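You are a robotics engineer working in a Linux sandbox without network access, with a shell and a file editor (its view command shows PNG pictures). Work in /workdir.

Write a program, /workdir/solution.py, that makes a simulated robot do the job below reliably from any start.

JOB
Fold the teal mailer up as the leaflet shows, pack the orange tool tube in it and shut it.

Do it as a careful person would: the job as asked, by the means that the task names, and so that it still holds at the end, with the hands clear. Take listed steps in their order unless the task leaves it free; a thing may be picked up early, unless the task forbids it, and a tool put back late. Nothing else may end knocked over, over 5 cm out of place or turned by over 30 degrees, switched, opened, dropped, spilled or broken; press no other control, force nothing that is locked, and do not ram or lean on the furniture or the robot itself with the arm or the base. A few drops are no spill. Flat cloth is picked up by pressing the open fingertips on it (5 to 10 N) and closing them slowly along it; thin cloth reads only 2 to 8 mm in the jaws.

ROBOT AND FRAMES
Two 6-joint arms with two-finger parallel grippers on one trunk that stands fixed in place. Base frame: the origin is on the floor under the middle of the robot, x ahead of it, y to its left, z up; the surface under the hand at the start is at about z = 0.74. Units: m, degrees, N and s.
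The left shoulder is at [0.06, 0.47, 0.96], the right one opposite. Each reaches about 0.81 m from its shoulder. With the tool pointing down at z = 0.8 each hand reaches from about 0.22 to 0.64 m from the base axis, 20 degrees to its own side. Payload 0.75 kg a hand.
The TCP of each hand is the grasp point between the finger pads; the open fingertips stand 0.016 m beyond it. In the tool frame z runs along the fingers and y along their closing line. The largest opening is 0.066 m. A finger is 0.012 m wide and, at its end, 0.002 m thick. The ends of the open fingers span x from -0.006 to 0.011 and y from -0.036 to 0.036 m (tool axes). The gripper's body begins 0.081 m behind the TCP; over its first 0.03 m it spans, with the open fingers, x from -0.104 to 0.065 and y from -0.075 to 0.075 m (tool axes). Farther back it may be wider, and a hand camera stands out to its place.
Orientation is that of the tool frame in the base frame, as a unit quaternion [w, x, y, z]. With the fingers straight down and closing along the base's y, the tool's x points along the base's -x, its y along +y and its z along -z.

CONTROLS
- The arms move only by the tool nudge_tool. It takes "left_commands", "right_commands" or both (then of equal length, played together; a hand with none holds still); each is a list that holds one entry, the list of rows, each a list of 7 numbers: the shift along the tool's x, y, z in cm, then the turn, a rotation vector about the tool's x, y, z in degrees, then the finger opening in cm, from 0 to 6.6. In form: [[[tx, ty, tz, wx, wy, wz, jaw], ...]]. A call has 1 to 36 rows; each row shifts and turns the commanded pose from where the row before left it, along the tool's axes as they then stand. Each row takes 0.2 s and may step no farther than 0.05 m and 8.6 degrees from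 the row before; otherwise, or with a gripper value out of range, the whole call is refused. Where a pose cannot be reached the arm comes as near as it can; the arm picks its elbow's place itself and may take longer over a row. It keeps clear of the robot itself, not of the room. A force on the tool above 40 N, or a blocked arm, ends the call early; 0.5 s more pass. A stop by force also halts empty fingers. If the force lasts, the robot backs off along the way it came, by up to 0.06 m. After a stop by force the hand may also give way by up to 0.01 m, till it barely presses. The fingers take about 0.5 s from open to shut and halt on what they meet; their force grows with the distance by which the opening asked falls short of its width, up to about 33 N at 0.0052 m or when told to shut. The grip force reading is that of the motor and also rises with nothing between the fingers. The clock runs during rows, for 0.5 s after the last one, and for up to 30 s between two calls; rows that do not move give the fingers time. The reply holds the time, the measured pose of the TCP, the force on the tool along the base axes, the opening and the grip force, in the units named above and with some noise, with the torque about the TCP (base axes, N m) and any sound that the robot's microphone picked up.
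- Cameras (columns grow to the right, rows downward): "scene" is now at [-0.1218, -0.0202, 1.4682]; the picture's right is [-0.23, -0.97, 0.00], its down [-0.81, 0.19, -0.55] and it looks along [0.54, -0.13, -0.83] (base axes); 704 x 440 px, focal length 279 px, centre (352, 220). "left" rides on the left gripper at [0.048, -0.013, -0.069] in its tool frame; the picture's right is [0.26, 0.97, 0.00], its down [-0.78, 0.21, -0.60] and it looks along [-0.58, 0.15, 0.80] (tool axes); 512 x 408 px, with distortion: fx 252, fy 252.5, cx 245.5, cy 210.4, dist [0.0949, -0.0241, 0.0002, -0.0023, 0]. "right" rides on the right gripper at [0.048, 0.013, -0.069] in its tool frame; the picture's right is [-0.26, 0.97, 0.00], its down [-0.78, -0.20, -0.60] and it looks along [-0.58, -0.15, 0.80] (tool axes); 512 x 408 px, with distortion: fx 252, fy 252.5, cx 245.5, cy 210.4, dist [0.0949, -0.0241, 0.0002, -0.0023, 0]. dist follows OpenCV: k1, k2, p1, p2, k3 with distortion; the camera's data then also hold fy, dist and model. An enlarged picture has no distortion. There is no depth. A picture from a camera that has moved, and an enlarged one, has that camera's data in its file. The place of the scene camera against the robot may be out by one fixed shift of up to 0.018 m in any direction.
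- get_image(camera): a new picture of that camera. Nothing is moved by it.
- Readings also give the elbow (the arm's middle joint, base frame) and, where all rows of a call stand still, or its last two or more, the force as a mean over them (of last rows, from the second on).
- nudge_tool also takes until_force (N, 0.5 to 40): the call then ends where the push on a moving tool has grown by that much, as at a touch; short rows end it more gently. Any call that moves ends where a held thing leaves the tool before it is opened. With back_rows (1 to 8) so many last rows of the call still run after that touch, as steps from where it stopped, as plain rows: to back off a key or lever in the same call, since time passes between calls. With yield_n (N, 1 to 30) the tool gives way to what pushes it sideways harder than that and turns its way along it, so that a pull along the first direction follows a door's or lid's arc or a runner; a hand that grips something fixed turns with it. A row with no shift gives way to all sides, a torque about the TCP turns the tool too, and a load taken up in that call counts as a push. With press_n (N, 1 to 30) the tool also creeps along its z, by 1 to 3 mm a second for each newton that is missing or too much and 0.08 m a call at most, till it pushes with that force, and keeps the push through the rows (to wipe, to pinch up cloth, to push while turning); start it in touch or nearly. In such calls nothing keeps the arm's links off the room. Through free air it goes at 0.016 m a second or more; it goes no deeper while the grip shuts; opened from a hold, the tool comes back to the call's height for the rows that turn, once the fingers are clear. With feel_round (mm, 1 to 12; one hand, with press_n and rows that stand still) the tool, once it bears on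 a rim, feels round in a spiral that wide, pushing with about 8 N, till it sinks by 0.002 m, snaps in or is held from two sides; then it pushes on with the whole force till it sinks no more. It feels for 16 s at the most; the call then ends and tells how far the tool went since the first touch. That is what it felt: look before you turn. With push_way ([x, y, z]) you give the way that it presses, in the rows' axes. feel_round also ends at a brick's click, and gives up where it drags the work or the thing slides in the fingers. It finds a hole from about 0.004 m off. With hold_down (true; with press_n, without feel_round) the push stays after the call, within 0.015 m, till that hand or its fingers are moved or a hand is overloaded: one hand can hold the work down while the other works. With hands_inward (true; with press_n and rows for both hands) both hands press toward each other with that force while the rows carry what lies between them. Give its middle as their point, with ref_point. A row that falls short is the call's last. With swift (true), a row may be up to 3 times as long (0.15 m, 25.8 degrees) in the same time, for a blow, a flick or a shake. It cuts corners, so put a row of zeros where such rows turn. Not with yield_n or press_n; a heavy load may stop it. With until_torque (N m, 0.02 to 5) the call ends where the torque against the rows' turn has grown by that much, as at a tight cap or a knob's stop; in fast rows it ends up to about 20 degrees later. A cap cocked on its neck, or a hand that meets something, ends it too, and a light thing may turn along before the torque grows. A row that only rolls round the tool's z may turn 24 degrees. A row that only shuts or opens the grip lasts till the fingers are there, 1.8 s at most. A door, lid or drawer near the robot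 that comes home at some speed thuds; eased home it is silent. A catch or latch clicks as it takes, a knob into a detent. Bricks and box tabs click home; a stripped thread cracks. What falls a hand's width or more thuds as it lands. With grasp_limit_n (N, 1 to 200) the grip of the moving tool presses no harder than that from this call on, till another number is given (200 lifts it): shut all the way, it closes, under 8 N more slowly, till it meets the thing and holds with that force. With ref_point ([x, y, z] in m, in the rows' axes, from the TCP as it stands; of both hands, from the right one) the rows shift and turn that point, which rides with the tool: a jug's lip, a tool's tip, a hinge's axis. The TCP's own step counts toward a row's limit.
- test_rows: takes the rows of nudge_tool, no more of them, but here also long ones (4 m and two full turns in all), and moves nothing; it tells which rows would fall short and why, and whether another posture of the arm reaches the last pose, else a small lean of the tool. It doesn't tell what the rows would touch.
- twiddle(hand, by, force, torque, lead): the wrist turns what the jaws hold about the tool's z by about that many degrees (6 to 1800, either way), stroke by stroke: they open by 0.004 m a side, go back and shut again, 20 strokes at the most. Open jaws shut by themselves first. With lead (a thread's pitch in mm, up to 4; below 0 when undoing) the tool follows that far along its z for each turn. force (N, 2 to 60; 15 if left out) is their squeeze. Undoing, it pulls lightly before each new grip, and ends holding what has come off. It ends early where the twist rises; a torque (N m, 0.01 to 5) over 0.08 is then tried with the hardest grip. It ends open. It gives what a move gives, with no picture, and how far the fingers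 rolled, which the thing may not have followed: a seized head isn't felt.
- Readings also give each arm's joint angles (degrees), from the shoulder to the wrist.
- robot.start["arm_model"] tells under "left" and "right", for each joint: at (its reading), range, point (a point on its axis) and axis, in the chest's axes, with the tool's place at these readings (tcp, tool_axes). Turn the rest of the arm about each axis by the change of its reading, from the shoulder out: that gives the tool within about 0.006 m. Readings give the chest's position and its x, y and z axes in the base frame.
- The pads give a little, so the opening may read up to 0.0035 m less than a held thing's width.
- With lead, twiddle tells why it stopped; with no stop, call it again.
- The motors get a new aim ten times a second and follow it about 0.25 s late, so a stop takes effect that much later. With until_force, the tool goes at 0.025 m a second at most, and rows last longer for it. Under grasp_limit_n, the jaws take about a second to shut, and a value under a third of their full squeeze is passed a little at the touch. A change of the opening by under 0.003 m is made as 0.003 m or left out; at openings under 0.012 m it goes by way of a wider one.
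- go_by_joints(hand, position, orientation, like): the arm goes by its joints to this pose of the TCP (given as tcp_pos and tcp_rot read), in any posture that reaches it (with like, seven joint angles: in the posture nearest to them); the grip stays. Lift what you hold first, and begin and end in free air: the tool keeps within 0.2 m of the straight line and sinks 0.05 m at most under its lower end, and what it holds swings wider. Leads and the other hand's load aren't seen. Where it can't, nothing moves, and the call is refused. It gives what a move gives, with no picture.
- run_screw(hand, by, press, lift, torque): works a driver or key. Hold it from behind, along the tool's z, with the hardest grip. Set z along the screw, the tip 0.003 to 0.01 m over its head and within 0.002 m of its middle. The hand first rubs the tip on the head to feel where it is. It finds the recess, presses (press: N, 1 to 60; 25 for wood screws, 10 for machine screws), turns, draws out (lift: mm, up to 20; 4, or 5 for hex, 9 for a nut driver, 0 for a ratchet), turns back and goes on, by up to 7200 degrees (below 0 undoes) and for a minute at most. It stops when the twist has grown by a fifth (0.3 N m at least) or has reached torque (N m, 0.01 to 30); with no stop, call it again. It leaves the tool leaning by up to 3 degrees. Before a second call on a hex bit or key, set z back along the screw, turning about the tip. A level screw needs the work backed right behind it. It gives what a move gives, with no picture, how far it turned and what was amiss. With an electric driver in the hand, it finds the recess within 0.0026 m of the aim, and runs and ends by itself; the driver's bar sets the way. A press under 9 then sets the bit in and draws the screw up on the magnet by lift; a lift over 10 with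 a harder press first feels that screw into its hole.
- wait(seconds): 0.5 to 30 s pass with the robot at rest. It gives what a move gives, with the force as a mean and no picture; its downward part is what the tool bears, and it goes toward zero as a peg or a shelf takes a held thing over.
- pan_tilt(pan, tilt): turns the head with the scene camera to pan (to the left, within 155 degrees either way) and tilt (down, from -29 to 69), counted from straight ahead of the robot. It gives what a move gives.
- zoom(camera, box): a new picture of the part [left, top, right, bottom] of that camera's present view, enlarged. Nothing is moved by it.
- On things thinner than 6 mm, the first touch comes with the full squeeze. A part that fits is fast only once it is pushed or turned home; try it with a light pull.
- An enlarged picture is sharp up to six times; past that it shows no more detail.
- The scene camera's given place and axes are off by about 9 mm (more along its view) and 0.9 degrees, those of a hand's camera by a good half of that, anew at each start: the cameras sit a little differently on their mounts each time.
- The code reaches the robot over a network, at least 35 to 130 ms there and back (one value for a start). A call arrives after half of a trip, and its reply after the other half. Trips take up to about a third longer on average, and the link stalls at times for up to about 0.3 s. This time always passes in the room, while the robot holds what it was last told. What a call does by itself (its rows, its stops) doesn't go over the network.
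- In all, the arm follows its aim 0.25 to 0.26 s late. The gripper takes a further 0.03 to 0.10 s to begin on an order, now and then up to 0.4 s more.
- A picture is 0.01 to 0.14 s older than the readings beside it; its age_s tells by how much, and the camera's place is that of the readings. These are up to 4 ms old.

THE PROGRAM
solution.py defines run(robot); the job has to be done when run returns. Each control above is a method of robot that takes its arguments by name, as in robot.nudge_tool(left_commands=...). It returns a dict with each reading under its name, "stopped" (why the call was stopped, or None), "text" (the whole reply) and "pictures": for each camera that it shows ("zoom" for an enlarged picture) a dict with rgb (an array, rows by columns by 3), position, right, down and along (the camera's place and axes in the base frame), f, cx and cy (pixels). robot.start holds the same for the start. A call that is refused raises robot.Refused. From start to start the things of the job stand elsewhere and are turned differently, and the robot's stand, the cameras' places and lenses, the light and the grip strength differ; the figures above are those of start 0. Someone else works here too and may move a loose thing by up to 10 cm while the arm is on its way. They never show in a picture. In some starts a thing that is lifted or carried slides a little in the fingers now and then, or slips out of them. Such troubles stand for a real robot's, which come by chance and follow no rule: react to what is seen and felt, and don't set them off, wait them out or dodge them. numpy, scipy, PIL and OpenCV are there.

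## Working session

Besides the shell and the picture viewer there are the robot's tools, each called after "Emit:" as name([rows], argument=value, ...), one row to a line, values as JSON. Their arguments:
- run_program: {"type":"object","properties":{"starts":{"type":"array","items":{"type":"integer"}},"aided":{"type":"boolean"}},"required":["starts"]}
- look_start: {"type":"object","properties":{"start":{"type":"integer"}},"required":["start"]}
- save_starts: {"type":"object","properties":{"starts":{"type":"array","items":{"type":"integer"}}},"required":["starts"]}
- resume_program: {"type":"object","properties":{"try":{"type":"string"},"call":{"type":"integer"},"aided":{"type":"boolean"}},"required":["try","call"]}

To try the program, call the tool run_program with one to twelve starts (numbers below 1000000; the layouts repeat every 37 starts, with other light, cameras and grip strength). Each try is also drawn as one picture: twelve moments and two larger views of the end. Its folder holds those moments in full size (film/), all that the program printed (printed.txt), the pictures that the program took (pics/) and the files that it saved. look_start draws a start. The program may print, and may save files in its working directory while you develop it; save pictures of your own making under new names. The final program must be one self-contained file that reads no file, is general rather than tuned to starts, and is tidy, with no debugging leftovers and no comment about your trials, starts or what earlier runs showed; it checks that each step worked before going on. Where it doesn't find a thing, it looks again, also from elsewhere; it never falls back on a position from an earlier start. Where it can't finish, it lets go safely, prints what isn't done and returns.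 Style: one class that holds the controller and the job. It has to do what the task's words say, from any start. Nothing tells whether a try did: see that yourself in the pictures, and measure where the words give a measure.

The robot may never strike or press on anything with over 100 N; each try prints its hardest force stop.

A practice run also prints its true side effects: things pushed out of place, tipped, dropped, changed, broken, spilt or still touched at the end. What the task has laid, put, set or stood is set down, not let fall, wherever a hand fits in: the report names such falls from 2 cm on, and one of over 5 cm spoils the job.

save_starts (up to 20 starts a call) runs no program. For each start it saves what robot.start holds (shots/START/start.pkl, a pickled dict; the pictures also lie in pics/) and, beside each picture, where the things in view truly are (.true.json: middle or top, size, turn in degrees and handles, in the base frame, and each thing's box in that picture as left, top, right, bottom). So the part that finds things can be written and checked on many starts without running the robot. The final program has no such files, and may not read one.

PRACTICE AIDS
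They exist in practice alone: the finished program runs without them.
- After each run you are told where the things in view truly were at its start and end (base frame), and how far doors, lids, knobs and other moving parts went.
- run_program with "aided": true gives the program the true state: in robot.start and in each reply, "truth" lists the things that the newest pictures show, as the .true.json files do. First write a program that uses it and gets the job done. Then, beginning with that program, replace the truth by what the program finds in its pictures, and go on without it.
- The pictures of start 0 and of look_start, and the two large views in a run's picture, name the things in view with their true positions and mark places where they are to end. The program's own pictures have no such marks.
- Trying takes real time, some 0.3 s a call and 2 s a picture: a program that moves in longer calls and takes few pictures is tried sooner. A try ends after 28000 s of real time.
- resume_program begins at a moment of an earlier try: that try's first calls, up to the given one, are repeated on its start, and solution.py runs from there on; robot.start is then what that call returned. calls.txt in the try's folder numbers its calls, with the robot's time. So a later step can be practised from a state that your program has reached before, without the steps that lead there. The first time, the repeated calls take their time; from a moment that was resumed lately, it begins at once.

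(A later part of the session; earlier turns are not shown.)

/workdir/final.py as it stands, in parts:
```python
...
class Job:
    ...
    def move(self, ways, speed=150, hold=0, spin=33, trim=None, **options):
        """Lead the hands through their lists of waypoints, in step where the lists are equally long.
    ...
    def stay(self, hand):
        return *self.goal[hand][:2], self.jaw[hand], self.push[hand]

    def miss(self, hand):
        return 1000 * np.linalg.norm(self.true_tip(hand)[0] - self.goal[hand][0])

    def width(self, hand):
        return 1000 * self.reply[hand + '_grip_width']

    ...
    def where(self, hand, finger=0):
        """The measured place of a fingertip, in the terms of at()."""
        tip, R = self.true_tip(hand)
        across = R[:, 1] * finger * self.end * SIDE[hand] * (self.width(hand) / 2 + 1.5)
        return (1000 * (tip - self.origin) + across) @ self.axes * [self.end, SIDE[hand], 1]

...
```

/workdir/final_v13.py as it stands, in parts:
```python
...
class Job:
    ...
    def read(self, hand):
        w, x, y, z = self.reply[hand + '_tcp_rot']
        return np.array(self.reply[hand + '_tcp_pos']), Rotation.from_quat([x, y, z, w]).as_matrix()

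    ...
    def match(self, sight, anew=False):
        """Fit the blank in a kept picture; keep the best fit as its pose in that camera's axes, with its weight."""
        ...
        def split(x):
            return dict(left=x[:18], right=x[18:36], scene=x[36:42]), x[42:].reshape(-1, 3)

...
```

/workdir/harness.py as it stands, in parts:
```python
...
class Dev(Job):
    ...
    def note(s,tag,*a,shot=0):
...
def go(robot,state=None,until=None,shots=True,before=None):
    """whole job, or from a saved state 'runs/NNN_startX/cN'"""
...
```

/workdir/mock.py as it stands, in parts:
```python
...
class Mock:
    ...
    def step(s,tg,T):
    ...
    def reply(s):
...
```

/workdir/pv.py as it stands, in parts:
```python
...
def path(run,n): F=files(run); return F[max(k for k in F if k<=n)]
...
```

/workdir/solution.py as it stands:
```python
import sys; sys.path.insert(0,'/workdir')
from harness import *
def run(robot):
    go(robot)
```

Emit:
run_program(starts=[32,33,57,35], aided=true)

```text
start 32: the program ran to its end; ended at 1024 s after 684 calls; force stops 0; side effects: none; picture: runs/094_start32/film.png
truly, at the start (base frame, m): teal mailer middle [0.3, -0.06, 0.742], turned -94.0 degrees; orange tool tube middle [0.483, 0.021, 0.756], turned -170.0 degrees; teal mailer inside top [0.304, -0.06, 0.743], turned -94.0 degrees; teal mailer left wall top middle [0.312, 0.09, 0.742], turned to -0.0 degrees (shut 90.0, open 0.0); teal mailer left inner wall middle [0.314, 0.119, 0.742], turned to -0.0 degrees (shut 90.0, open 0.0); teal mailer left outer wall middle [0.31, 0.06, 0.742], turned to 0.0 degrees (shut 90.0, open 0.0); teal mailer left back ear middle [0.391, 0.048, 0.742], turned to 0.0 degrees (shut 90.0, open 0.0);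 teal mailer left front ear middle [0.228, 0.061, 0.742], turned to 0.0 degrees (shut 90.0, open 0.0); teal mailer left lid wing middle [0.473, 0.029, 0.741], turned to -0.0 degrees (shut 90.0, open 0.0); teal mailer right inner wall middle [0.287, -0.238, 0.742], turned to -0.0 degrees (shut 90.0, open 0.0); teal mailer right back ear middle [0.373, -0.18, 0.742], turned to -0.0 degrees (shut 90.0, open 0.0); teal mailer right wall top middle [0.289, -0.209, 0.742], turned to -0.0 degrees (shut 90.0, open 0.0); teal mailer right outer wall middle [0.291, -0.179, 0.742], turned to -0.0 degrees (shut 90.0, open 0.0); teal mailer back wall middle [0.383, -0.066, 0.741], turned to -0.0 degrees (shut 90.0, open 0.0); teal mailer right lid wing middle [0.458, -0.173, 0.741], turned to 0.0 degrees (shut 90.0, open 0.0); teal mailer front wall middle [0.218, -0.053, 0.742], turned to -0.0 degrees (shut 90.0, open 0.0)
truly, at the end (base frame, m): teal mailer middle [0.391, -0.001, 0.741], turned -90.0 degrees; teal mailer inside top [0.395, -0.001, 0.743], turned -90.0 degrees; leaflet middle [0.682, -0.212, 0.873], turned -87.0 degrees; teal mailer left wall top middle [0.39, 0.09, 0.794], turned to 92.6 degrees (shut 90.0, open 0.0); pin block middle [0.378, 0.485, 0.752], turned -90.0 degrees; teal mailer left back ear middle [0.422, 0.09, 0.766], turned to 89.5 degrees (shut 90.0, open 0.0); teal mailer left outer wall middle [0.39, 0.093, 0.768], turned to 89.5 degrees (shut 90.0, open 0.0); teal mailer left inner wall middle [0.39, 0.086, 0.768], turned to 86.6 degrees (shut 90.0, open 0.0); teal mailer right wall top middle [0.391, -0.091, 0.794], turned to 93.7 degrees (shut 90.0, open 0.0); teal mailer left lid wing middle [0.391, 0.079, 0.773], turned to 98.2 degrees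 (shut 90.0, open 0.0); teal mailer left front ear middle [0.358, 0.089, 0.767], turned to 89.5 degrees (shut 90.0, open 0.0); teal mailer right back ear middle [0.422, -0.091, 0.766], turned to 89.5 degrees (shut 90.0, open 0.0); teal mailer right outer wall middle [0.391, -0.094, 0.768], turned to 89.5 degrees (shut 90.0, open 0.0); teal mailer right lid wing middle [0.391, -0.08, 0.773], turned to 98.2 degrees (shut 90.0, open 0.0); teal mailer right inner wall middle [0.391, -0.087, 0.768], turned to 85.5 degrees (shut 90.0, open 0.0); teal mailer right front ear middle [0.359, -0.091, 0.767], turned to 89.5 degrees (shut 90.0, open 0.0)
truly, parts that move: teal mailer left wall top turns from 90 (shut) to 0 (open) degrees: -0 at the start, -0.4 to 97.9 on the way, 92.6 at the end; teal mailer left inner wall turns from 90 (shut) to 0 (open) degrees: -0 at the start, -0 to 111.7 on the way, 86.6 at the end; teal mailer left outer wall turns from 90 (shut) to 0 (open) degrees: 0 at the start, 0 to 90.7 on the way, 89.5 at the end; teal mailer left back ear turns from 90 (shut) to 0 (open) degrees: 0 at the start, -29.6 to 172 on the way, 89.5 at the end; teal mailer left front ear turns from 90 (shut) to 0 (open) degrees: 0 at the start, -48.3 to 172 on the way, 89.5 at the end; teal mailer left lid wing turns from 90 (shut) to 0 (open) degrees: -0 at the start, -2.9 to 172 on the way, 98.2 at the end; teal mailer right inner wall turns from 90 (shut) to 0 (open) degrees: -0 at the start, -0.7 to 111.3 on the way, 85.5 at the end; teal mailer right back ear turns from 90 (shut) to 0 (open) degrees: -0 at the start, -29.4 to 172 on the way, 89.5 at the end
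FINISHED 1023.7
{'slide the mailer': 4}

start 33: the program ran to its end; ended at 1073 s after 730 calls; force stops 0; side effects: none; picture: runs/094_start33/film.png
truly, at the start (base frame, m): teal mailer middle [0.371, 0.027, 0.742], turned -92.0 degrees; orange tool tube middle [0.539, 0.129, 0.756], turned 140.0 degrees; teal mailer inside top [0.375, 0.027, 0.743], turned -92.0 degrees; teal mailer left inner wall middle [0.376, 0.206, 0.742], turned to -0.0 degrees (shut 90.0, open 0.0); teal mailer left wall top middle [0.375, 0.177, 0.742], turned to -0.0 degrees (shut 90.0, open 0.0); teal mailer left back ear middle [0.456, 0.139, 0.742], turned to 0.0 degrees (shut 90.0, open 0.0); teal mailer left outer wall middle [0.375, 0.147, 0.742], turned to 0.0 degrees (shut 90.0, open 0.0); teal mailer left lid wing middle [0.54, 0.123, 0.741], turned to -0.0 degrees (shut 90.0, open 0.0); teal mailer left front ear middle [0.293, 0.144, 0.741], turned to -0.0 degrees (shut 90.0, open 0.0); teal mailer right outer wall middle [0.367, -0.093, 0.742], turned to -0.0 degrees (shut 90.0, open 0.0); teal mailer right wall top middle [0.366, -0.123, 0.742], turned to -0.0 degrees (shut 90.0, open 0.0); teal mailer right inner wall middle [0.365, -0.152, 0.742], turned to -0.0 degrees (shut 90.0, open 0.0); teal mailer right front ear middle [0.286, -0.085, 0.742], turned to -0.0 degrees (shut 90.0, open 0.0); teal mailer back wall middle [0.454, 0.025, 0.741], turned to -0.0 degrees (shut 90.0, open 0.0); teal mailer right back ear middle [0.449, -0.09, 0.741], turned to 0.0 degrees (shut 90.0, open 0.0); teal mailer front wall middle [0.288, 0.03, 0.742], turned to -0.0 degrees (shut 90.0, open 0.0)
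truly, at the end (base frame, m): teal mailer middle [0.385, 0.018, 0.741], turned -92.0 degrees; teal mailer inside top [0.389, 0.018, 0.743], turned -92.0 degrees; teal mailer left wall top middle [0.388, 0.108, 0.794], turned to 92.7 degrees (shut 90.0, open 0.0); teal mailer left back ear middle [0.419, 0.107, 0.766], turned to 89.5 degrees (shut 90.0, open 0.0); teal mailer left outer wall middle [0.388, 0.112, 0.768], turned to 89.5 degrees (shut 90.0, open 0.0); teal mailer left inner wall middle [0.388, 0.105, 0.768], turned to 86.5 degrees (shut 90.0, open 0.0); teal mailer left lid wing middle [0.388, 0.097, 0.773], turned to 98.1 degrees (shut 90.0, open 0.0); teal mailer right wall top middle [0.381, -0.072, 0.794], turned to 92.9 degrees (shut 90.0, open 0.0); teal mailer left front ear middle [0.356, 0.109, 0.767], turned to 89.5 degrees (shut 90.0, open 0.0); leaflet middle [0.739, -0.132, 0.873], turned -94.0 degrees; yellow hose plug middle [0.424, -0.439, 0.747], turned 0.0 degrees; teal mailer right outer wall middle [0.381, -0.075, 0.768], turned to 89.5 degrees (shut 90.0, open 0.0); teal mailer right lid wing middle [0.382, -0.061, 0.773], turned to 98.1 degrees (shut 90.0, open 0.0); teal mailer right inner wall middle [0.382, -0.068, 0.768], turned to 86.3 degrees (shut 90.0, open 0.0); pin block middle [0.428, 0.585, 0.752], turned -90.0 degrees; blue hose plug middle [0.379, -0.444, 0.747], turned 0.0 degrees
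truly, parts that move: teal mailer left inner wall turns from 90 (shut) to 0 (open) degrees: -0 at the start, -1.6 to 109.5 on the way, 86.5 at the end; teal mailer left wall top turns from 90 (shut) to 0 (open) degrees: -0 at the start, -0.4 to 99 on the way, 92.7 at the end; teal mailer left back ear turns from 90 (shut) to 0 (open) degrees: 0 at the start, -32.4 to 172 on the way, 89.5 at the end; teal mailer left outer wall turns from 90 (shut) to 0 (open) degrees: 0 at the start, -0.1 to 90.5 on the way, 89.5 at the end; teal mailer left lid wing turns from 90 (shut) to 0 (open) degrees: -0 at the start, -3 to 172 on the way, 98.1 at the end; teal mailer left front ear turns from 90 (shut) to 0 (open) degrees: -0 at the start, -61.7 to 172 on the way, 89.5 at the end; teal mailer right outer wall turns from 90 (shut) to 0 (open) degrees: -0 at the start, -0.2 to 90.5 on the way, 89.5 at the end; teal mailer right wall top turns from 90 (shut) to 0 (open) degrees: -0 at the start, -0.3 to 99.3 on the way, 92.9 at the end
FINISHED 1073.1
{'slide the mailer': 5, 'shut the lid': 2}

start 57: the program ran to its end; ended at 1049 s after 664 calls; force stops 0; side effects: none; picture: runs/094_start57/film.png
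truly, at the start (base frame, m): teal mailer middle [0.337, -0.145, 0.741], turned -68.0 degrees; orange tool tube middle [0.509, 0.063, 0.753], turned 171.0 degrees; teal mailer inside top [0.341, -0.143, 0.743], turned -68.0 degrees; teal mailer left back ear middle [0.369, -0.008, 0.741], turned to 0.0 degrees (shut 90.0, open 0.0); teal mailer left inner wall middle [0.269, 0.021, 0.741], turned to 0.0 degrees (shut 90.0, open 0.0); teal mailer left wall top middle [0.28, -0.006, 0.741], turned to 0.0 degrees (shut 90.0, open 0.0); teal mailer left outer wall middle [0.291, -0.034, 0.741], turned to -0.0 degrees (shut 90.0, open 0.0); teal mailer left lid wing middle [0.451, 0.012, 0.741], turned to 0.0 degrees (shut 90.0, open 0.0); teal mailer right inner wall middle [0.405, -0.31, 0.741], turned to 0.0 degrees (shut 90.0, open 0.0); teal mailer right wall top middle [0.394, -0.283, 0.741], turned to 0.0 degrees (shut 90.0, open 0.0); teal mailer back wall middle [0.414, -0.113, 0.741], turned to -0.0 degrees (shut 90.0, open 0.0); teal mailer right outer wall middle [0.383, -0.256, 0.741], turned to -0.0 degrees (shut 90.0, open 0.0); teal mailer left front ear middle [0.218, -0.07, 0.741], turned to -0.0 degrees (shut 90.0, open 0.0); teal mailer lid middle [0.489, -0.082, 0.741], turned to -0.0 degrees (shut 90.0, open 0.0); teal mailer right back ear middle [0.456, -0.22, 0.741], turned to 0.0 degrees (shut 90.0, open 0.0); teal mailer right front ear middle [0.305, -0.282, 0.741], turned to -0.0 degrees (shut 90.0, open 0.0)
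truly, at the end (base frame, m): teal mailer middle [0.395, 0.003, 0.741], turned -88.0 degrees; teal mailer inside top [0.399, 0.003, 0.743], turned -88.0 degrees; teal mailer right wall top middle [0.398, -0.087, 0.794], turned to 93.2 degrees (shut 90.0, open 0.0); teal mailer left wall top middle [0.392, 0.093, 0.795], turned to 85.9 degrees (shut 90.0, open 0.0); pin block middle [0.428, 0.535, 0.752], turned -90.0 degrees; leaflet middle [0.734, -0.22, 0.873], turned -86.0 degrees; teal mailer left back ear middle [0.423, 0.094, 0.766], turned to 89.5 degrees (shut 90.0, open 0.0); teal mailer left outer wall middle [0.392, 0.097, 0.768], turned to 89.5 degrees (shut 90.0, open 0.0); teal mailer right outer wall middle [0.398, -0.09, 0.768], turned to 89.5 degrees (shut 90.0, open 0.0); teal mailer left inner wall middle [0.392, 0.089, 0.769], turned to 93.3 degrees (shut 90.0, open 0.0); teal mailer left lid wing middle [0.393, 0.082, 0.773], turned to 98.7 degrees (shut 90.0, open 0.0); teal mailer right lid wing middle [0.398, -0.076, 0.773], turned to 98.8 degrees (shut 90.0, open 0.0); teal mailer right inner wall middle [0.398, -0.083, 0.768], turned to 86.1 degrees (shut 90.0, open 0.0); teal mailer left front ear middle [0.36, 0.092, 0.767], turned to 89.5 degrees (shut 90.0, open 0.0); teal mailer right front ear middle [0.366, -0.088, 0.767], turned to 89.5 degrees (shut 90.0, open 0.0); teal mailer lid middle [0.396, 0.003, 0.792], turned to 91.4 degrees (shut 90.0, open 0.0)
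truly, parts that move: teal mailer left back ear turns from 90 (shut) to 0 (open) degrees: 0 at the start, -34.2 to 172 on the way, 89.5 at the end; teal mailer left inner wall turns from 90 (shut) to 0 (open) degrees: 0 at the start, -0.9 to 114.3 on the way, 93.3 at the end; teal mailer left wall top turns from 90 (shut) to 0 (open) degrees: 0 at the start, -0.3 to 98.3 on the way, 85.9 at the end; teal mailer left outer wall turns from 90 (shut) to 0 (open) degrees: -0 at the start, -0.1 to 90.7 on the way, 89.5 at the end; teal mailer left lid wing turns from 90 (shut) to 0 (open) degrees: 0 at the start, -3.1 to 172 on the way, 98.7 at the end; teal mailer right inner wall turns from 90 (shut) to 0 (open) degrees: 0 at the start, -0.2 to 112.2 on the way, 86.1 at the end; teal mailer right wall top turns from 90 (shut) to 0 (open) degrees: 0 at the start, -0.4 to 99.3 on the way, 93.2 at the end; teal mailer back wall turns from 90 (shut) to 0 (open) degrees: -0 at the start, -0 to 149.6 on the way, 90.9 at the end
While trying to fold the left side: the left flap did not come up
FINISHED 1049.2
{'slide the mailer': 3, 'fold the left side': 2}

start 35: the program ran to its end; ended at 1055 s after 702 calls; force stops 0; side effects: none; picture: runs/094_start35/film.png
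truly, at the start (base frame, m): teal mailer middle [0.304, -0.09, 0.741], turned -89.0 degrees; orange tool tube middle [0.468, 0.05, 0.755], turned -171.0 degrees; teal mailer inside top [0.308, -0.09, 0.743], turned -89.0 degrees; teal mailer left inner wall middle [0.301, 0.089, 0.742], turned to -0.0 degrees (shut 90.0, open 0.0); teal mailer left wall top middle [0.302, 0.06, 0.742], turned to -0.0 degrees (shut 90.0, open 0.0); teal mailer left outer wall middle [0.302, 0.03, 0.741], turned to 0.0 degrees (shut 90.0, open 0.0); teal mailer left back ear middle [0.384, 0.026, 0.741], turned to -0.0 degrees (shut 90.0, open 0.0); teal mailer right back ear middle [0.387, -0.203, 0.741], turned to 0.0 degrees (shut 90.0, open 0.0); teal mailer right inner wall middle [0.306, -0.269, 0.742], turned to -0.0 degrees (shut 90.0, open 0.0); teal mailer right wall top middle [0.306, -0.24, 0.742], turned to -0.0 degrees (shut 90.0, open 0.0); teal mailer right outer wall middle [0.305, -0.21, 0.742], turned to 0.0 degrees (shut 90.0, open 0.0); teal mailer left front ear middle [0.22, 0.024, 0.741], turned to -0.0 degrees (shut 90.0, open 0.0); teal mailer right lid wing middle [0.471, -0.189, 0.741], turned to 0.0 degrees (shut 90.0, open 0.0); teal mailer left lid wing middle [0.468, 0.014, 0.741], turned to -0.0 degrees (shut 90.0, open 0.0); teal mailer right front ear middle [0.224, -0.206, 0.741], turned to -0.0 degrees (shut 90.0, open 0.0); teal mailer back wall middle [0.387, -0.089, 0.741], turned to -0.0 degrees (shut 90.0, open 0.0)
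truly, at the end (base frame, m): teal mailer middle [0.387, -0.006, 0.741], turned -85.0 degrees; orange tool tube middle [0.381, -0.007, 0.756], turned -84.0 degrees; teal mailer inside top [0.391, -0.006, 0.743], turned -85.0 degrees; pin block middle [0.428, 0.485, 0.752], turned -90.0 degrees; teal mailer right wall top middle [0.394, -0.096, 0.794], turned to 93.5 degrees (shut 90.0, open 0.0); teal mailer left wall top middle [0.379, 0.084, 0.794], turned to 92.7 degrees (shut 90.0, open 0.0); teal mailer left back ear middle [0.41, 0.086, 0.766], turned to 89.5 degrees (shut 90.0, open 0.0); teal mailer right back ear middle [0.425, -0.094, 0.766], turned to 89.5 degrees (shut 90.0, open 0.0); teal mailer left outer wall middle [0.379, 0.087, 0.768], turned to 89.5 degrees (shut 90.0, open 0.0); teal mailer right outer wall middle [0.394, -0.1, 0.768], turned to 89.5 degrees (shut 90.0, open 0.0); teal mailer right lid wing middle [0.393, -0.085, 0.773], turned to 98.2 degrees (shut 90.0, open 0.0); teal mailer right inner wall middle [0.394, -0.092, 0.768], turned to 85.7 degrees (shut 90.0, open 0.0); teal mailer left inner wall middle [0.38, 0.08, 0.768], turned to 86.5 degrees (shut 90.0, open 0.0); teal mailer left lid wing middle [0.38, 0.073, 0.773], turned to 98.3 degrees (shut 90.0, open 0.0); leaflet middle [0.732, -0.15, 0.873], turned -80.0 degrees; teal mailer right front ear middle [0.362, -0.099, 0.767], turned to 89.5 degrees (shut 90.0, open 0.0)
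truly, parts that move: teal mailer left inner wall turns from 90 (shut) to 0 (open) degrees: -0 at the start, -1.5 to 111.5 on the way, 86.5 at the end; teal mailer left wall top turns from 90 (shut) to 0 (open) degrees: -0 at the start, -0.4 to 98.8 on the way, 92.7 at the end; teal mailer left outer wall turns from 90 (shut) to 0 (open) degrees: 0 at the start, -0.1 to 90.5 on the way, 89.5 at the end; teal mailer left back ear turns from 90 (shut) to 0 (open) degrees: -0 at the start, -34.8 to 172 on the way, 89.5 at the end; teal mailer right back ear turns from 90 (shut) to 0 (open) degrees: 0 at the start, -34.8 to 172 on the way, 89.5 at the end; teal mailer right inner wall turns from 90 (shut) to 0 (open) degrees: -0 at the start, -0.8 to 110.5 on the way, 85.7 at the end; teal mailer right wall top turns from 90 (shut) to 0 (open) degrees: -0 at the start, -0.3 to 99.4 on the way, 93.5 at the end; teal mailer right outer wall turns from 90 (shut) to 0 (open) degrees: 0 at the start, -0.1 to 90.5 on the way, 89.5 at the end
While trying to raise the front wall: the left front ear did not come up
FINISHED 1054.5
{'slide the mailer': 4, 'raise the front wall': 2}
```

```bash
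cd /workdir && cp final_v13.py solution.py && cat > pr.py <<'E'
import glob,re,sys
rows=[]
for f in sorted(glob.glob('runs/0[6-9]*_start*/log.txt')+glob.glob('runs/1*_start*/log.txt')):
    run=f.split('/')[1]
    if int(run[:3])<int(sys.argv[1]): continue
    L=open(f).read().split('\n'); step=''
    for i,l in enumerate(L):
        if ' STEP ' in l: step=l.split('STEP ')[1].strip()
        m=re.match(r'#(\d+) \d+s pry (\S+) (\S+) \|(.*?)\| M\[(.*?)\]',l)
        if m:
            nx=next((x for x in L[i+1:i+4] if ' pried ' in x),'')
            A=dict((k,int(v)) for k,v in re.findall(r'(\w+)=(-?\d+)',nx))
            key={'raise the back wall':'lbe','raise the front wall':'lfe'}.get(step)
            val=A.get(key,0) if key else sum(A.get(step.split()[2][0]+k,0) for k in 'oti')
            rows.append((step,run,int(m[1]),float(m[2]),float(m[3]),val,m[5],nx.split('|')[-1].strip()))
for st in sorted({r[0] for r in rows}):
    R=[r for r in rows if r[0]==st]; bad=[r for r in R if r[5]<20]
    import numpy as np
    good=np.array([r[3:6] for r in R if r[5]>=20])
    print(st,len(R),'bad',len(bad),'good z',np.percentile(good[:,0],[0,25,50,75,100]),'give',np.percentile(good[:,1],[0,25,50,75,100]),'ang',np.percentile(good[:,2],[0,25,50,75,100]))
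    for r in bad: print('    ',*r[1:])
E
python3 pr.py 66
```

```text
fold the left side 46 bad 1 good z [0.4 0.9 1.2 1.4 1.9] give [-11.6  -4.4  -4.1  -3.4  -1.3] ang [37. 48. 50. 52. 58.]
     092_start174 440 0.5 -1.7 11  1 -1  0 M[ 1 -2  0] 0 t0
fold the right side 40 bad 0 good z [1.4 1.6 1.8 2.1 2.5] give [-4.5   -1.5   -0.35  -0.075  1.8  ] ang [40.   51.   53.   53.25 55.  ]
fold the right side  lerr[-2  3  3] 1 bad 0 good z [1.9 1.9 1.9 1.9 1.9] give [-1.6 -1.6 -1.6 -1.6 -1.6] ang [49. 49. 49. 49. 49.]
raise the back wall 49 bad 4 good z [0.2 1.1 1.2 1.3 1.9] give [-5.3 -3.2 -2.2 -1.2 -0.3] ang [36. 38. 39. 40. 48.]
     066_start8 103 1.1 -1.0 7 -3 -3  0 M[-3 -4  0] -2 t0 lerr[-5 -7  0] rerr[-2 -4  1]
     070_start15 103 1.5 -3.3 7 -3 -5  0 M[-3 -6  0] -2 t0 lerr[-5 -8  1] rerr[-3 -3  1]
     075_start46 101 1.4 -1.2 7  0 -5  0 M[ 0 -6  0] -2 t0 lerr[-5 -7 -1] rerr[-4 -3  1]
     078_start39 101 1.0 -3.3 7  2 -6  0 M[ 1 -7  0] -2 t0 lerr[-3 -6  0] rerr[-2 -5  1]
raise the front wall 47 bad 0 good z [0.6 1.4 1.5 1.7 2.1] give [-12.9   -5.65  -4.1   -2.95  -0.4 ] ang [31. 35. 36. 37. 58.]
```

```bash
cd /workdir && awk '/STEP shut the lid/{p=1} p' runs/094_start33/log.txt | cut -c1-230 | sed 's/lfe=[0-9]* //;s/rfe=[0-9]* //;s/[lr]be=[0-9]* //g;s/[lr]o=[0-9]* //g;s/[lr]i=[0-9]* //g;s/[lr]t=[0-9]* //g'
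```

```text
#616 931s STEP shut the lid 
#619 938s look 387 5 1 sh0.93 n289 M[-8  5 -1] 1 t0 | fw=88 bw=91 t=5(1) lfe=90? lbe=91? lo=89? li=87(86) lw=98 rbe=91(90) rw=98
#623 942s look 387 5 1 sh0.93 n292 M[-8  5 -1] 1 t0 | fw=88 bw=91(90) t=5(1) lfe=90? lbe=91? lo=89? li=87(86) lw=98 rw=98
#624 942s look 387 5 1 sh0.92 n288 M[-8  5 -1] 1 t0 | fw=88 bw=91(90) t=5(1) lfe=90? lbe=91? lo=89? li=87(86) lw=98 rw=98
#629 950s grip 1.8 | bw=90 fw=89 lw=98 rw=98 | M[-8  5  0] 1 t0 lerr[-1 -2  5]
#631 956s tuck  | bw=89 fw=89 lw=98 rw=98 t=112 | M[-8  5  0] 1 t0 lerr[-5 -2 -8]
#633 960s bent  | bw=89 fw=89 lw=98 rw=98 t=60 | M[-8  5  0] 1 t0
#643 973s tilted 41.4 | bw=91 fw=90 lw=98 l=70 rw=98 t=64 | M[14  0  0] -11 t0 lerr[ -8   5 -26] rerr[ 4 -2  0]
#646 976s shut 54.0 113.0 1.3 | bw=91 fw=90 lw=98 l=68 rw=98 t=73 | M[14  0  0] -11 t0 lerr[ 1  1 -4] rerr[ 4 -2  0]
#648 977s shut 61.0 113.0 1.3 | bw=91 fw=90 lw=98 l=71 rw=98 t=72 | M[14  0  0] -11 t0 rerr[ 4 -2  0]
#651 979s shut 67.0 111.0 0.1 | bw=91 fw=90 lw=98 l=73 rw=98 t=72 | M[14  0  0] -11 t0 rerr[ 4 -2  0]
#653 980s shut 71.0 109.0 0.9 | bw=91 fw=90 lw=98 l=75 rw=98 t=71 | M[14  0  0] -11 t0 rerr[ 4 -2  0]
#656 982s shut 74.0 106.0 0.5 | bw=91 fw=90 lw=98 l=76 rw=98 t=67 | M[14  0  0] -11 t0 rerr[ 4 -2  0]
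#658 983s shut 75.0 | bw=91 fw=90 lw=98 l=80 rw=98 t=60 | M[14  1  0] -11 t0 lerr[-9 -3 -3] rerr[ 4 -2  0]
#660 985s shut 77.0 | bw=91 fw=90 lw=98 l=80 rw=98 t=60 | M[14  1  0] -11 t0 lerr[-6 -1 -2] rerr[ 4 -2  0]
#662 986s shut 84.0 | bw=91 fw=90 lw=98 l=85 rw=98 t=53 | M[14  1  0] -11 t0 rerr[ 4 -2  0]
#664 989s shut 90.0 | bw=91 fw=91 lw=98 l=87 rw=98 t=32 | M[14  1  0] -11 t0 rerr[ 4 -2  0]
#669 1000s look 400 14 -1 sh0.14 n30 M[ 2 -7  0] -9 t0 | fw=86? bw=91? l=72(52) t=45(47) lbe=91(90) lo=93(90) lw=98 rfe=91? rbe=91(90) ro=87(90) rw=98
#671 1000s look 768 308 -44 sh0.00 n0 M[ -55 -471    0] 34 t0 | fw=88? bw=91? l=-3(52) t=5(47) lbe=91(90) lw=98 rfe=91? rbe=91(90) rw=98
#672 1000s look 410 3 -11 sh0.87 n243 M[-9  2  0] 1 t0 | fw=90? bw=92? l=60(52) t=100(47) lbe=91(90) lw=98 rfe=91? rbe=91(90) rw=99
#672 1000s lid 50.0
#672 1000s STEP slide the mailer 
#676 1010s look 409 2 -11 sh0.86 n204 M[-8  3  0] 1 t0 | fw=90? bw=91? l=51 t=100(47) lbe=91? lw=98 rbe=91(90) rw=97
#681 1016s look 392 13 -2 sh0.88 n203 M[-8  4 -1] 0 t0 | fw=90? bw=91? l=51 t=100? lw=97 rw=93(98)
#683 1018s look 390 14 -1 sh0.86 n211 M[-8  4 -1] 1 t0 | fw=90? bw=91? l=50(52) t=100? lw=96(98) rw=93(98)
#685 1019s look 385 13 -0 sh0.86 n208 M[-8  4  0] 0 t0 | fw=90? bw=91? l=51 t=100? lbe=91(90) lw=97 rbe=91(90) rw=92(98)
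#689 1024s look 385 13 -0 sh0.85 n218 M[-8  4  0] 0 t0 | fw=90? bw=91? l=51? t=100? lfe=90? lbe=91(90) lw=98 rfe=91? rbe=91(90) ri=87? rw=93(98)
#689 1024s STEP shut the lid 
#692 1029s look 385 13 -0 sh0.87 n219 M[-8  3  0] 0 t0 | fw=90 bw=91 l=51 t=100(47) lfe=90? lbe=91? lo=89? lw=98 rbe=91(90) rw=91(98)
#696 1032s look 386 14 0 sh0.87 n215 M[-8  4  0] 1 t0 | fw=90 bw=91 l=52 t=100(48) lfe=90? lbe=91? lo=89? lw=97 rw=93(98)
#697 1032s look 386 14 0 sh0.93 n247 M[-8  4  0] 1 t0 | fw=90 bw=90 l=78(52) t=96(48) lfe=90? lbe=91? lo=89? lw=98 rw=94(98)
#697 1032s lid 50.0
#701 1043s caught  | bw=91 fw=90 lw=98 l=52 rw=98 t=48 | M[-8  5  0] 1 t0 lerr[ 0 -1  4]
#705 1047s closed 38.9 | bw=88 fw=90 lw=98 l=64 rw=98 t=93 | M[-5  4  0] -0 t0
#707 1048s shut 54.0 113.0 -0.8 | bw=87 fw=90 lw=98 l=68 rw=98 t=106 | M[-4  4  0] -1 t0
#709 1050s shut 61.0 113.0 -0.8 | bw=87 fw=90 lw=98 l=74 rw=98 t=107 | M[-3  4  0] -1 t0
#712 1052s shut 67.0 111.0 1.6 | bw=88 fw=90 lw=98 l=78 rw=98 t=99 | M[-3  4  0] -1 t0
#714 1053s shut 71.0 109.0 -0.1 | bw=88 fw=90 lw=98 l=80 rw=98 t=97 | M[-3  4  0] -2 t0
#717 1055s shut 74.0 106.0 0.1 | bw=88 fw=90 lw=98 l=79 rw=98 t=97 | M[-1  4  0] -2 t0
#719 1056s shut 75.0 | bw=90 fw=90 lw=98 l=80 rw=98 t=97 | M[-1  4  0] -2 t0 lerr[-7 -1 -3]
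#721 1058s shut 77.0 | bw=90 fw=90 lw=98 l=80 rw=98 t=98 | M[-1  4  0] -2 t0
#723 1059s shut 84.0 | bw=91 fw=90 lw=98 l=85 rw=98 t=94 | M[-1  4  0] -2 t0
#725 1062s shut 90.0 | fw=90 lw=98 l=92 rw=98 t=88 | M[-1  4  0] -2 t0 lerr[-1  3 -4]
#730 1073s look 393 14 -3 sh0.86 n250 M[-8  4  0] 1 t0 | fw=89? bw=91? l=74? t=102? lbe=91(90) lw=98 rfe=90? rbe=91(90) rw=93(98)
#730 1073s lid 91.0
```

```bash
cd /workdir && cat pv.py; for f in runs/09[24]_start*/log.txt runs/088_start*/log.txt; do echo -n "$f: "; grep -E " (grip|tuck|bent|tilted) " $f | tail -4 | sed -E 's/#[0-9]+ [0-9]+s //; s/\b[lr](fe|be|o|i|t|w)=[0-9-]* //g; s/[fb]w=[0-9]* //g' | tr '\n' ';' | cut -c1-330; echo; done
```

```text
"""pv.py COLS SCALE run:call,call,... -> m.png (pictures by call number; last picture at or before that call)"""
import sys,glob,os
from PIL import Image,ImageDraw
def files(run):
    d=glob.glob(f'/workdir/runs/{run}*')[0]; C=[l.split() for l in open(d+'/calls.txt')]
    N=[int(c[0]) for c in C if c[3] in('zoom','get_image')]
    F=sorted(f for f in glob.glob(d+'/pics/*.png') if not os.path.basename(f).startswith('000'))
    if len(F)>len(N):
        Z=[f for f in F if 'zoom' in f]; NZ=[int(c[0]) for c in C if c[3]=='zoom']; return dict(zip(NZ[-len(Z):],Z))
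    return dict(zip(N[-len(F):],F))
def path(run,n): F=files(run); return F[max(k for k in F if k<=n)]
if __name__=='__main__':
    cols,sc=int(sys.argv[1]),float(sys.argv[2]); L=[]
    for a in sys.argv[3:]:
        run,ns=a.split(':')
        for n in ns.split(','):
            i=Image.open(path(run,int(n))).convert('RGB'); i=i.resize((int(704*sc),int(440*sc)),Image.LANCZOS); d=ImageDraw.Draw(i); d.rectangle([0,0,110,11],fill=(0,0,0)); d.text((2,0),f'{run} {n}',fill=(255,255,0)); L.append(i)
    w,h=L[0].size; W=Image.new('RGB',(w*cols,h*-(-len(L)//cols)))
    for k,i in enumerate(L): W.paste(i,(k%cols*w,k//cols*h))
    W.save('/workdir/m.png')
runs/092_start153/log.txt: grip 1.9 | | M[-3 -1  1] -0 t0 lerr[ 1 -1  3];tuck  | t=99 | M[-3 -1  0] -0 t0;bent  | t=53 | M[-3  0  0] -0 t0;tilted 41.5 | l=50 t=110 | M[-2  0  0] -0 t0 lerr[-6 -2 -7];

runs/092_start155/log.txt: grip 1.8 | | M[-2  2  1] 0 t0;tuck  | t=94 | M[-2  2  0] 0 t0 lerr[ 0 -1  6];bent  | t=50 | M[-1  3  0] 0 t0;tilted 41.3 | l=48 t=112 | M[-1  3  0] 0 t0 lerr[-4  0 -5];

runs/092_start156/log.txt: grip 1.8 | | M[-5 -2  0] -0 t0;tuck  | t=90 | M[-5 -2  0] -0 t0 lerr[ 1 -1  9];bent  | t=48 | M[-5 -2  0] -0 t0;tilted 41.8 | l=49 t=112 | M[-4 -2  0] -0 t0 lerr[-5 -1 -7];

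runs/092_start157/log.txt: grip 1.9 | | M[-2 -5  1] -0 t0;tuck  | t=90 | M[-2 -5  0] -0 t0 lerr[ 1 -2  8];bent  | t=48 | M[-2 -5  0] -0 t0;tilted 41.5 | l=47 t=113 | M[-2 -4  0] -0 t0 lerr[-4 -1 -5];

runs/092_start158/log.txt: grip 1.7 | | M[-1 -1  1] -0 t0;tuck  | t=90 | M[0 0 0] -0 t0 lerr[ 0 -1  9];bent  | t=47 | M[0 0 0] -0 t0;tilted 41.5 | l=46 t=116 | M[1 0 0] -0 t0 lerr[-2 -1 -5];

runs/092_start160/log.txt: grip 2.1 | | M[0 3 0] 1 t0;tuck  | t=91 | M[0 3 0] 1 t0 lerr[ 1 -1  8];bent  | t=48 | M[0 3 0] 1 t0;tilted 40.1 | l=42 t=114 | M[1 4 0] 1 t0;

runs/092_start161/log.txt: grip 1.9 | | M[-3 -3  1] 0 t0;tuck  | t=99 | M[-3 -3  0] 0 t0;bent  | t=53 | M[-3 -3  0] 0 t0;tilted 41.8 | l=50 t=108 | M[-2 -3  0] 0 t0 lerr[-6 -3 -5];

runs/092_start174/log.txt: grip 2.0 | | M[ 1 -1  1] 1 t0;tuck  | t=106 | M[ 1 -1  0] 1 t0 lerr[-1 -1 -3];bent  | t=56 | M[ 1 -1  0] 1 t0;tilted 42.0 | l=47 t=111 | M[1 0 0] 1 t0 lerr[-4 -1 -5];

runs/094_start32/log.txt: grip 1.8 | | M[-2  0  1] 0 t0;tuck  | t=96 | M[-2  0  0] 0 t0 lerr[1 0 5];bent  | t=51 | M[-1  1  0] 0 t0;tilted 41.0 | l=48 t=113 | M[-1  1  0] 0 t0 lerr[-3 -1 -6];

runs/094_start33/log.txt: grip 1.8 | | M[-8  5  0] 1 t0 lerr[-1 -2  5];tuck  | t=112 | M[-8  5  0] 1 t0 lerr[-5 -2 -8];bent  | t=60 | M[-8  5  0] 1 t0;tilted 41.4 | l=70 t=64 | M[14  0  0] -11 t0 lerr[ -8   5 -26] rerr[ 4 -2  0];

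runs/094_start35/log.txt: grip 2.0 | | M[-4 -2  1] 0 t0;tuck  | t=92 | M[-4 -2  0] 0 t0 lerr[-1 -1  7];bent  | t=49 | M[-4 -2  0] 0 t0;tilted 40.6 | l=49 t=114 | M[-4 -2  0] 0 t0 lerr[-4 -2 -7];

runs/094_start57/log.txt: grip 1.8 | | M[-2  5  1] 1 t0;tuck  | t=91 | M[-2  5  0] 1 t0 lerr[ 1 -1  8];bent  | t=48 | M[-2  5  0] 1 t0;tilted 41.1 | l=46 t=107 | M[-2  5  0] 1 t0 lerr[-5 -3 -1];

runs/088_start148/log.txt: grip 1.9 | | M[1 0 0] -0 t0;tuck  | t=89 | M[1 0 0] 1 t0 lerr[-1 -2  9];bent  | t=47 | M[1 0 0] 1 t0;tilted 41.1 | l=47 t=111 | M[2 1 0] 1 t0 lerr[-4 -2 -3];

runs/088_start149/log.txt: grip 1.7 | | M[-8  0  0] 0 t0;tuck  | t=90 | M[-6  1  0] 0 t0 lerr[ 1 -1  9];bent  | t=47 | M[-6  1  0] 0 t0;tilted 41.7 | l=52 t=111 | M[-6  1  0] 0 t0 lerr[ -6  -1 -10];

runs/088_start150/log.txt: grip 2.2 | | M[ 1 -4  1] -0 t0;tuck  | t=94 | M[ 1 -4  0] -0 t0 lerr[ 1 -1  4];bent  | t=50 | M[ 1 -4  0] -0 t0;tilted 41.3 | l=41 t=111 | M[ 1 -3  0] -0 t0;

runs/088_start151/log.txt: grip 1.8 | | M[-2 -2  0] -1 t0;tuck  | t=88 | M[-1 -2  0] -1 t0 lerr[-1 -1  9];bent  | t=46 | M[-1 -2  0] -1 t0;tilted 39.8 | l=47 t=113 | M[-1 -2  0] 0 t0 lerr[-4 -3 -3];

runs/088_start152/log.txt: grip 1.9 | | M[ 1 -1  1] 0 t0;tuck  | t=98 | M[ 1 -1  0] 0 t0;bent  | t=52 | M[ 1 -1  0] 0 t0;tilted 41.8 | l=51 t=111 | M[ 2 -1  0] 0 t0 lerr[-5 -1 -8];

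runs/088_start154/log.txt: grip 1.7 | | M[1 2 1] 1 t0;tuck  | t=84 | M[1 2 0] 1 t0 lerr[ 1 -1 11];bent  | t=44 | M[1 2 0] 1 t0;tilted 41.2 | l=48 t=110 | M[2 2 0] 1 t0 lerr[-4 -3 -4];

runs/088_start155/log.txt: 
runs/088_start66/log.txt: grip 1.8 | | M[-3  2  0] 1 t0;tuck  | t=103 | M[-3  2  0] 1 t0;bent  | t=55 | M[-3  2  0] 1 t0;tilted 41.4 | l=48 t=114 | M[-2  3  0] 1 t0 lerr[-4 -2 -5];
```

```bash
cd /workdir && python3 pv.py 3 0.85 094_start33:629,631,633,643 094_start32:$(grep -E " (bent|tilted) " runs/094_start32/log.txt | sed -E 's/#([0-9]+).*/\1/' | paste -sd,); ls runs/094_start33/*.pkl | tail -4; sed -n 630,645p runs/094_start33/calls.txt | cut -c1-200
```

```text
runs/094_start33/c672.pkl
runs/094_start33/c689.pkl
runs/094_start33/c730.pkl
runs/094_start33/c88.pkl
630 956.4 s nudge_tool
631 956.4 s zoom
632 960.2 s nudge_tool
633 960.3 s zoom
634 962.2 s nudge_tool
635 963.6 s nudge_tool
636 964.8 s nudge_tool
637 966.0 s nudge_tool
638 967.2 s nudge_tool
639 968.3 s nudge_tool
640 970.2 s nudge_tool
641 971.6 s nudge_tool
642 972.9 s nudge_tool
643 973.0 s zoom
644 974.5 s nudge_tool
645 975.5 s nudge_tool
```

View /workdir/m.png

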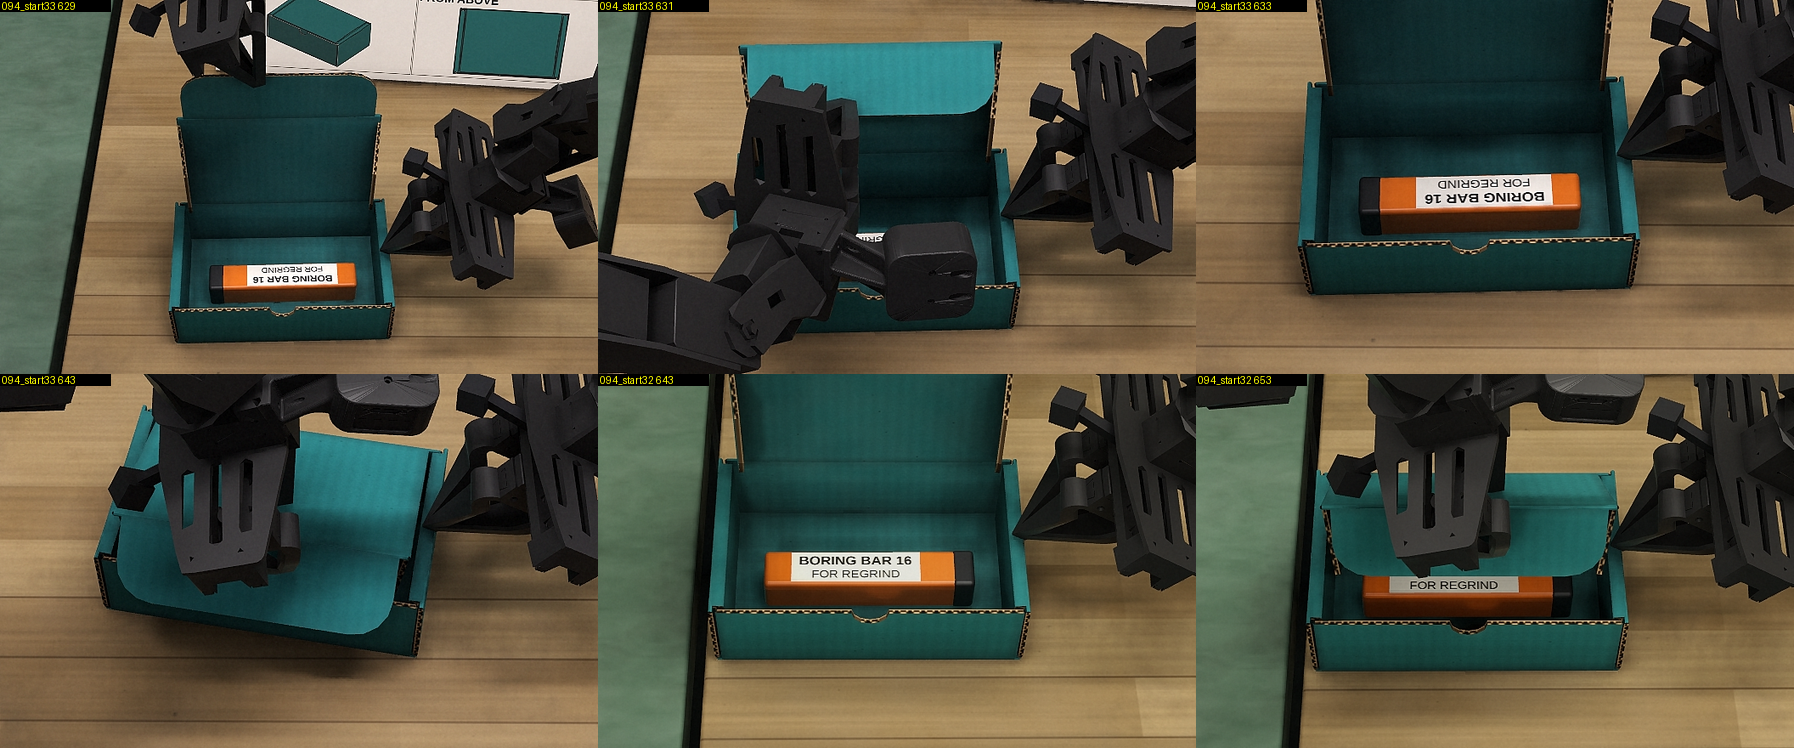

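```bash
cd /workdir && cat > solution.py <<'E'
import sys; sys.path.insert(0,'/workdir')
from harness import *
def follow(self, hand, way, speed=40, rounds=3):
    for point in way:
        self.move({hand: [point]}, speed, 1, 25, trim=0.8)
        self.note('f', *self.where(hand), self.width(hand), point[2], *(self.axes.T@np.array(self.reply[hand+'_contact_force'])), shot=1)
    for _ in range(rounds):
        if self.miss(hand) > 1.5:
            self.move({hand: [self.stay(hand)]}, hold=1, trim=0.8)
Dev.follow=follow
def stop(self,hand): raise StopIteration
Dev.lead_lid=stop
def run(robot):
    go(robot,'runs/094_start33/c616')
E
```

```text
(no output)
```

Emit:
resume_program(try="094_start33", call=616, aided=true)

```text
start 33: the program crashed; ended at 931 s after 0 calls; force stops 0; side effects: none; picture: runs/095_start33/film.png
truly, at the start (base frame, m): teal mailer middle [0.371, 0.027, 0.742], turned -92.0 degrees; orange tool tube middle [0.539, 0.129, 0.756], turned 140.0 degrees; teal mailer inside top [0.375, 0.027, 0.743], turned -92.0 degrees; teal mailer left inner wall middle [0.376, 0.206, 0.742], turned to -0.0 degrees (shut 90.0, open 0.0); teal mailer left wall top middle [0.375, 0.177, 0.742], turned to -0.0 degrees (shut 90.0, open 0.0); teal mailer left back ear middle [0.456, 0.139, 0.742], turned to 0.0 degrees (shut 90.0, open 0.0); teal mailer left outer wall middle [0.375, 0.147, 0.742], turned to 0.0 degrees (shut 90.0, open 0.0); teal mailer left lid wing middle [0.54, 0.123, 0.741], turned to -0.0 degrees (shut 90.0, open 0.0); teal mailer left front ear middle [0.293, 0.144, 0.741], turned to -0.0 degrees (shut 90.0, open 0.0); teal mailer right outer wall middle [0.367, -0.093, 0.742], turned to -0.0 degrees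 (shut 90.0, open 0.0); teal mailer right wall top middle [0.366, -0.123, 0.742], turned to -0.0 degrees (shut 90.0, open 0.0); teal mailer right inner wall middle [0.365, -0.152, 0.742], turned to -0.0 degrees (shut 90.0, open 0.0); teal mailer right front ear middle [0.286, -0.085, 0.742], turned to -0.0 degrees (shut 90.0, open 0.0); teal mailer back wall middle [0.454, 0.025, 0.741], turned to -0.0 degrees (shut 90.0, open 0.0); teal mailer right back ear middle [0.449, -0.09, 0.741], turned to 0.0 degrees (shut 90.0, open 0.0); teal mailer front wall middle [0.288, 0.03, 0.742], turned to -0.0 degrees (shut 90.0, open 0.0)
truly, at the end (base frame, m): teal mailer middle [0.379, 0.01, 0.741], turned -88.0 degrees; orange tool tube middle [0.373, 0.009, 0.756], turned 92.0 degrees; teal mailer inside top [0.383, 0.01, 0.743], turned -88.0 degrees; pin block middle [0.428, 0.585, 0.752], turned -90.0 degrees; teal mailer tuck flap middle [0.436, 0.011, 0.927], turned to 1.4 degrees (shut 90.0, open 0.0); teal mailer right lid wing middle [0.419, -0.069, 0.851], turned to 98.3 degrees (shut 90.0, open 0.0); teal mailer left lid wing middle [0.415, 0.09, 0.851], turned to 98.3 degrees (shut 90.0, open 0.0); teal mailer left wall top middle [0.377, 0.1, 0.794], turned to 93.6 degrees (shut 90.0, open 0.0); teal mailer lid middle [0.436, 0.011, 0.849], turned to 0.3 degrees (shut 90.0, open 0.0); teal mailer left back ear middle [0.408, 0.101, 0.767], turned to 89.5 degrees (shut 90.0, open 0.0); teal mailer left outer wall middle [0.376, 0.103, 0.768], turned to 89.5 degrees (shut 90.0, open 0.0); drilled hub middle [0.389, 0.688, 0.754], turned -110.0 degrees; teal mailer right wall top middle [0.381, -0.081, 0.794], turned to 93.4 degrees (shut 90.0, open 0.0); teal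 mailer left inner wall middle [0.377, 0.096, 0.768], turned to 85.6 degrees (shut 90.0, open 0.0); teal mailer left front ear middle [0.344, 0.099, 0.767], turned to 89.5 degrees (shut 90.0, open 0.0); teal mailer right outer wall middle [0.382, -0.084, 0.768], turned to 89.5 degrees (shut 90.0, open 0.0)
truly, parts that move: teal mailer left inner wall turns from 90 (shut) to 0 (open) degrees: -0 at the start, -1.6 to 109.5 on the way, 85.6 at the end; teal mailer left wall top turns from 90 (shut) to 0 (open) degrees: -0 at the start, -0.4 to 99 on the way, 93.6 at the end; teal mailer left back ear turns from 90 (shut) to 0 (open) degrees: 0 at the start, -32.4 to 172 on the way, 89.5 at the end; teal mailer left outer wall turns from 90 (shut) to 0 (open) degrees: 0 at the start, -0.1 to 90.5 on the way, 89.5 at the end; teal mailer left lid wing turns from 90 (shut) to 0 (open) degrees: -0 at the start, -3 to 172 on the way, 98.3 at the end; teal mailer left front ear turns from 90 (shut) to 0 (open) degrees: -0 at the start, -61.7 to 172 on the way, 89.5 at the end; teal mailer right outer wall turns from 90 (shut) to 0 (open) degrees: -0 at the start, -0.2 to 90.5 on the way, 89.5 at the end; teal mailer right wall top turns from 90 (shut) to 0 (open) degrees: -0 at the start, -0.3 to 99.3 on the way, 93.4 at the end
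Traceback (most recent call last):
  File "solution.py", line 14, in run
    go(robot,'runs/094_start33/c616')
    ~~^^^^^^^^^^^^^^^^^^^^^^^^^^^^^^^
  File "/workdir/harness.py", line 77, in go
    r=Spy(robot,int(state.split('/c')[-1]) if state else 0); s=Dev.load(r,f'/workdir/{state}.pkl') if state else Dev(r); s.until=until; s.shots=shots
                                                               ~~~~~~~~^^^^^^^^^^^^^^^^^^^^^^^^^^^
  File "/workdir/harness.py", line 74, in load
    s=k.__new__(k); s.__dict__.update(pickle.load(open(path,'rb'))); s.robot=robot; return s
                                                  ~~~~^^^^^^^^^^^
FileNotFoundError: [Errno 2] No such file or directory: '/workdir/runs/094_start33/c616.pkl'
```

```bash
cd /workdir && ls runs/094_start33/*.pkl | xargs -n1 basename | sort -V | tail -6 | paste -sd' '; sed -n 612,619p runs/094_start33/calls.txt; grep -E "^#61[0-9] " runs/094_start33/log.txt | cut -c1-120
```

```text
c567.pkl c594.pkl c615.pkl c672.pkl c689.pkl c730.pkl
612 925.0 s nudge_tool
613 928.4 s nudge_tool
614 931.3 s nudge_tool
615 931.3 s zoom
616 931.5 s zoom
617 935.2 s go_by_joints
618 938.2 s nudge_tool
619 938.2 s zoom
#611 923s down -8.5 4.7 15.9 | bw=89 fw=90 lbe=90 lfe=90 li=86 lo=90 lt=94 rbe=90 rfe=90 ri=86 ro=90 rt=93 | M[-8  5  0]
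#615 931s look 387 5 1 sh0.92 n290 M[-8  5 -1] 1 t0 | fw=88? bw=91? t=5(1) lfe=90 lbe=91(90) lo=89 lt=92 li=87(86) lw=98
#616 931s tube 384.0 5.0 93.0 83.1 true 373 9 92 z16 t0
#616 931s STEP shut the lid 
#619 938s look 387 5 1 sh0.93 n289 M[-8  5 -1] 1 t0 | fw=88 bw=91 t=5(1) lfe=90? lbe=91? lo=89? lt=92 li=87(86) lw=98 rf
```

```bash
cd /workdir && sed -i 's/c616/c615/' solution.py
```

```text
(no output)
```

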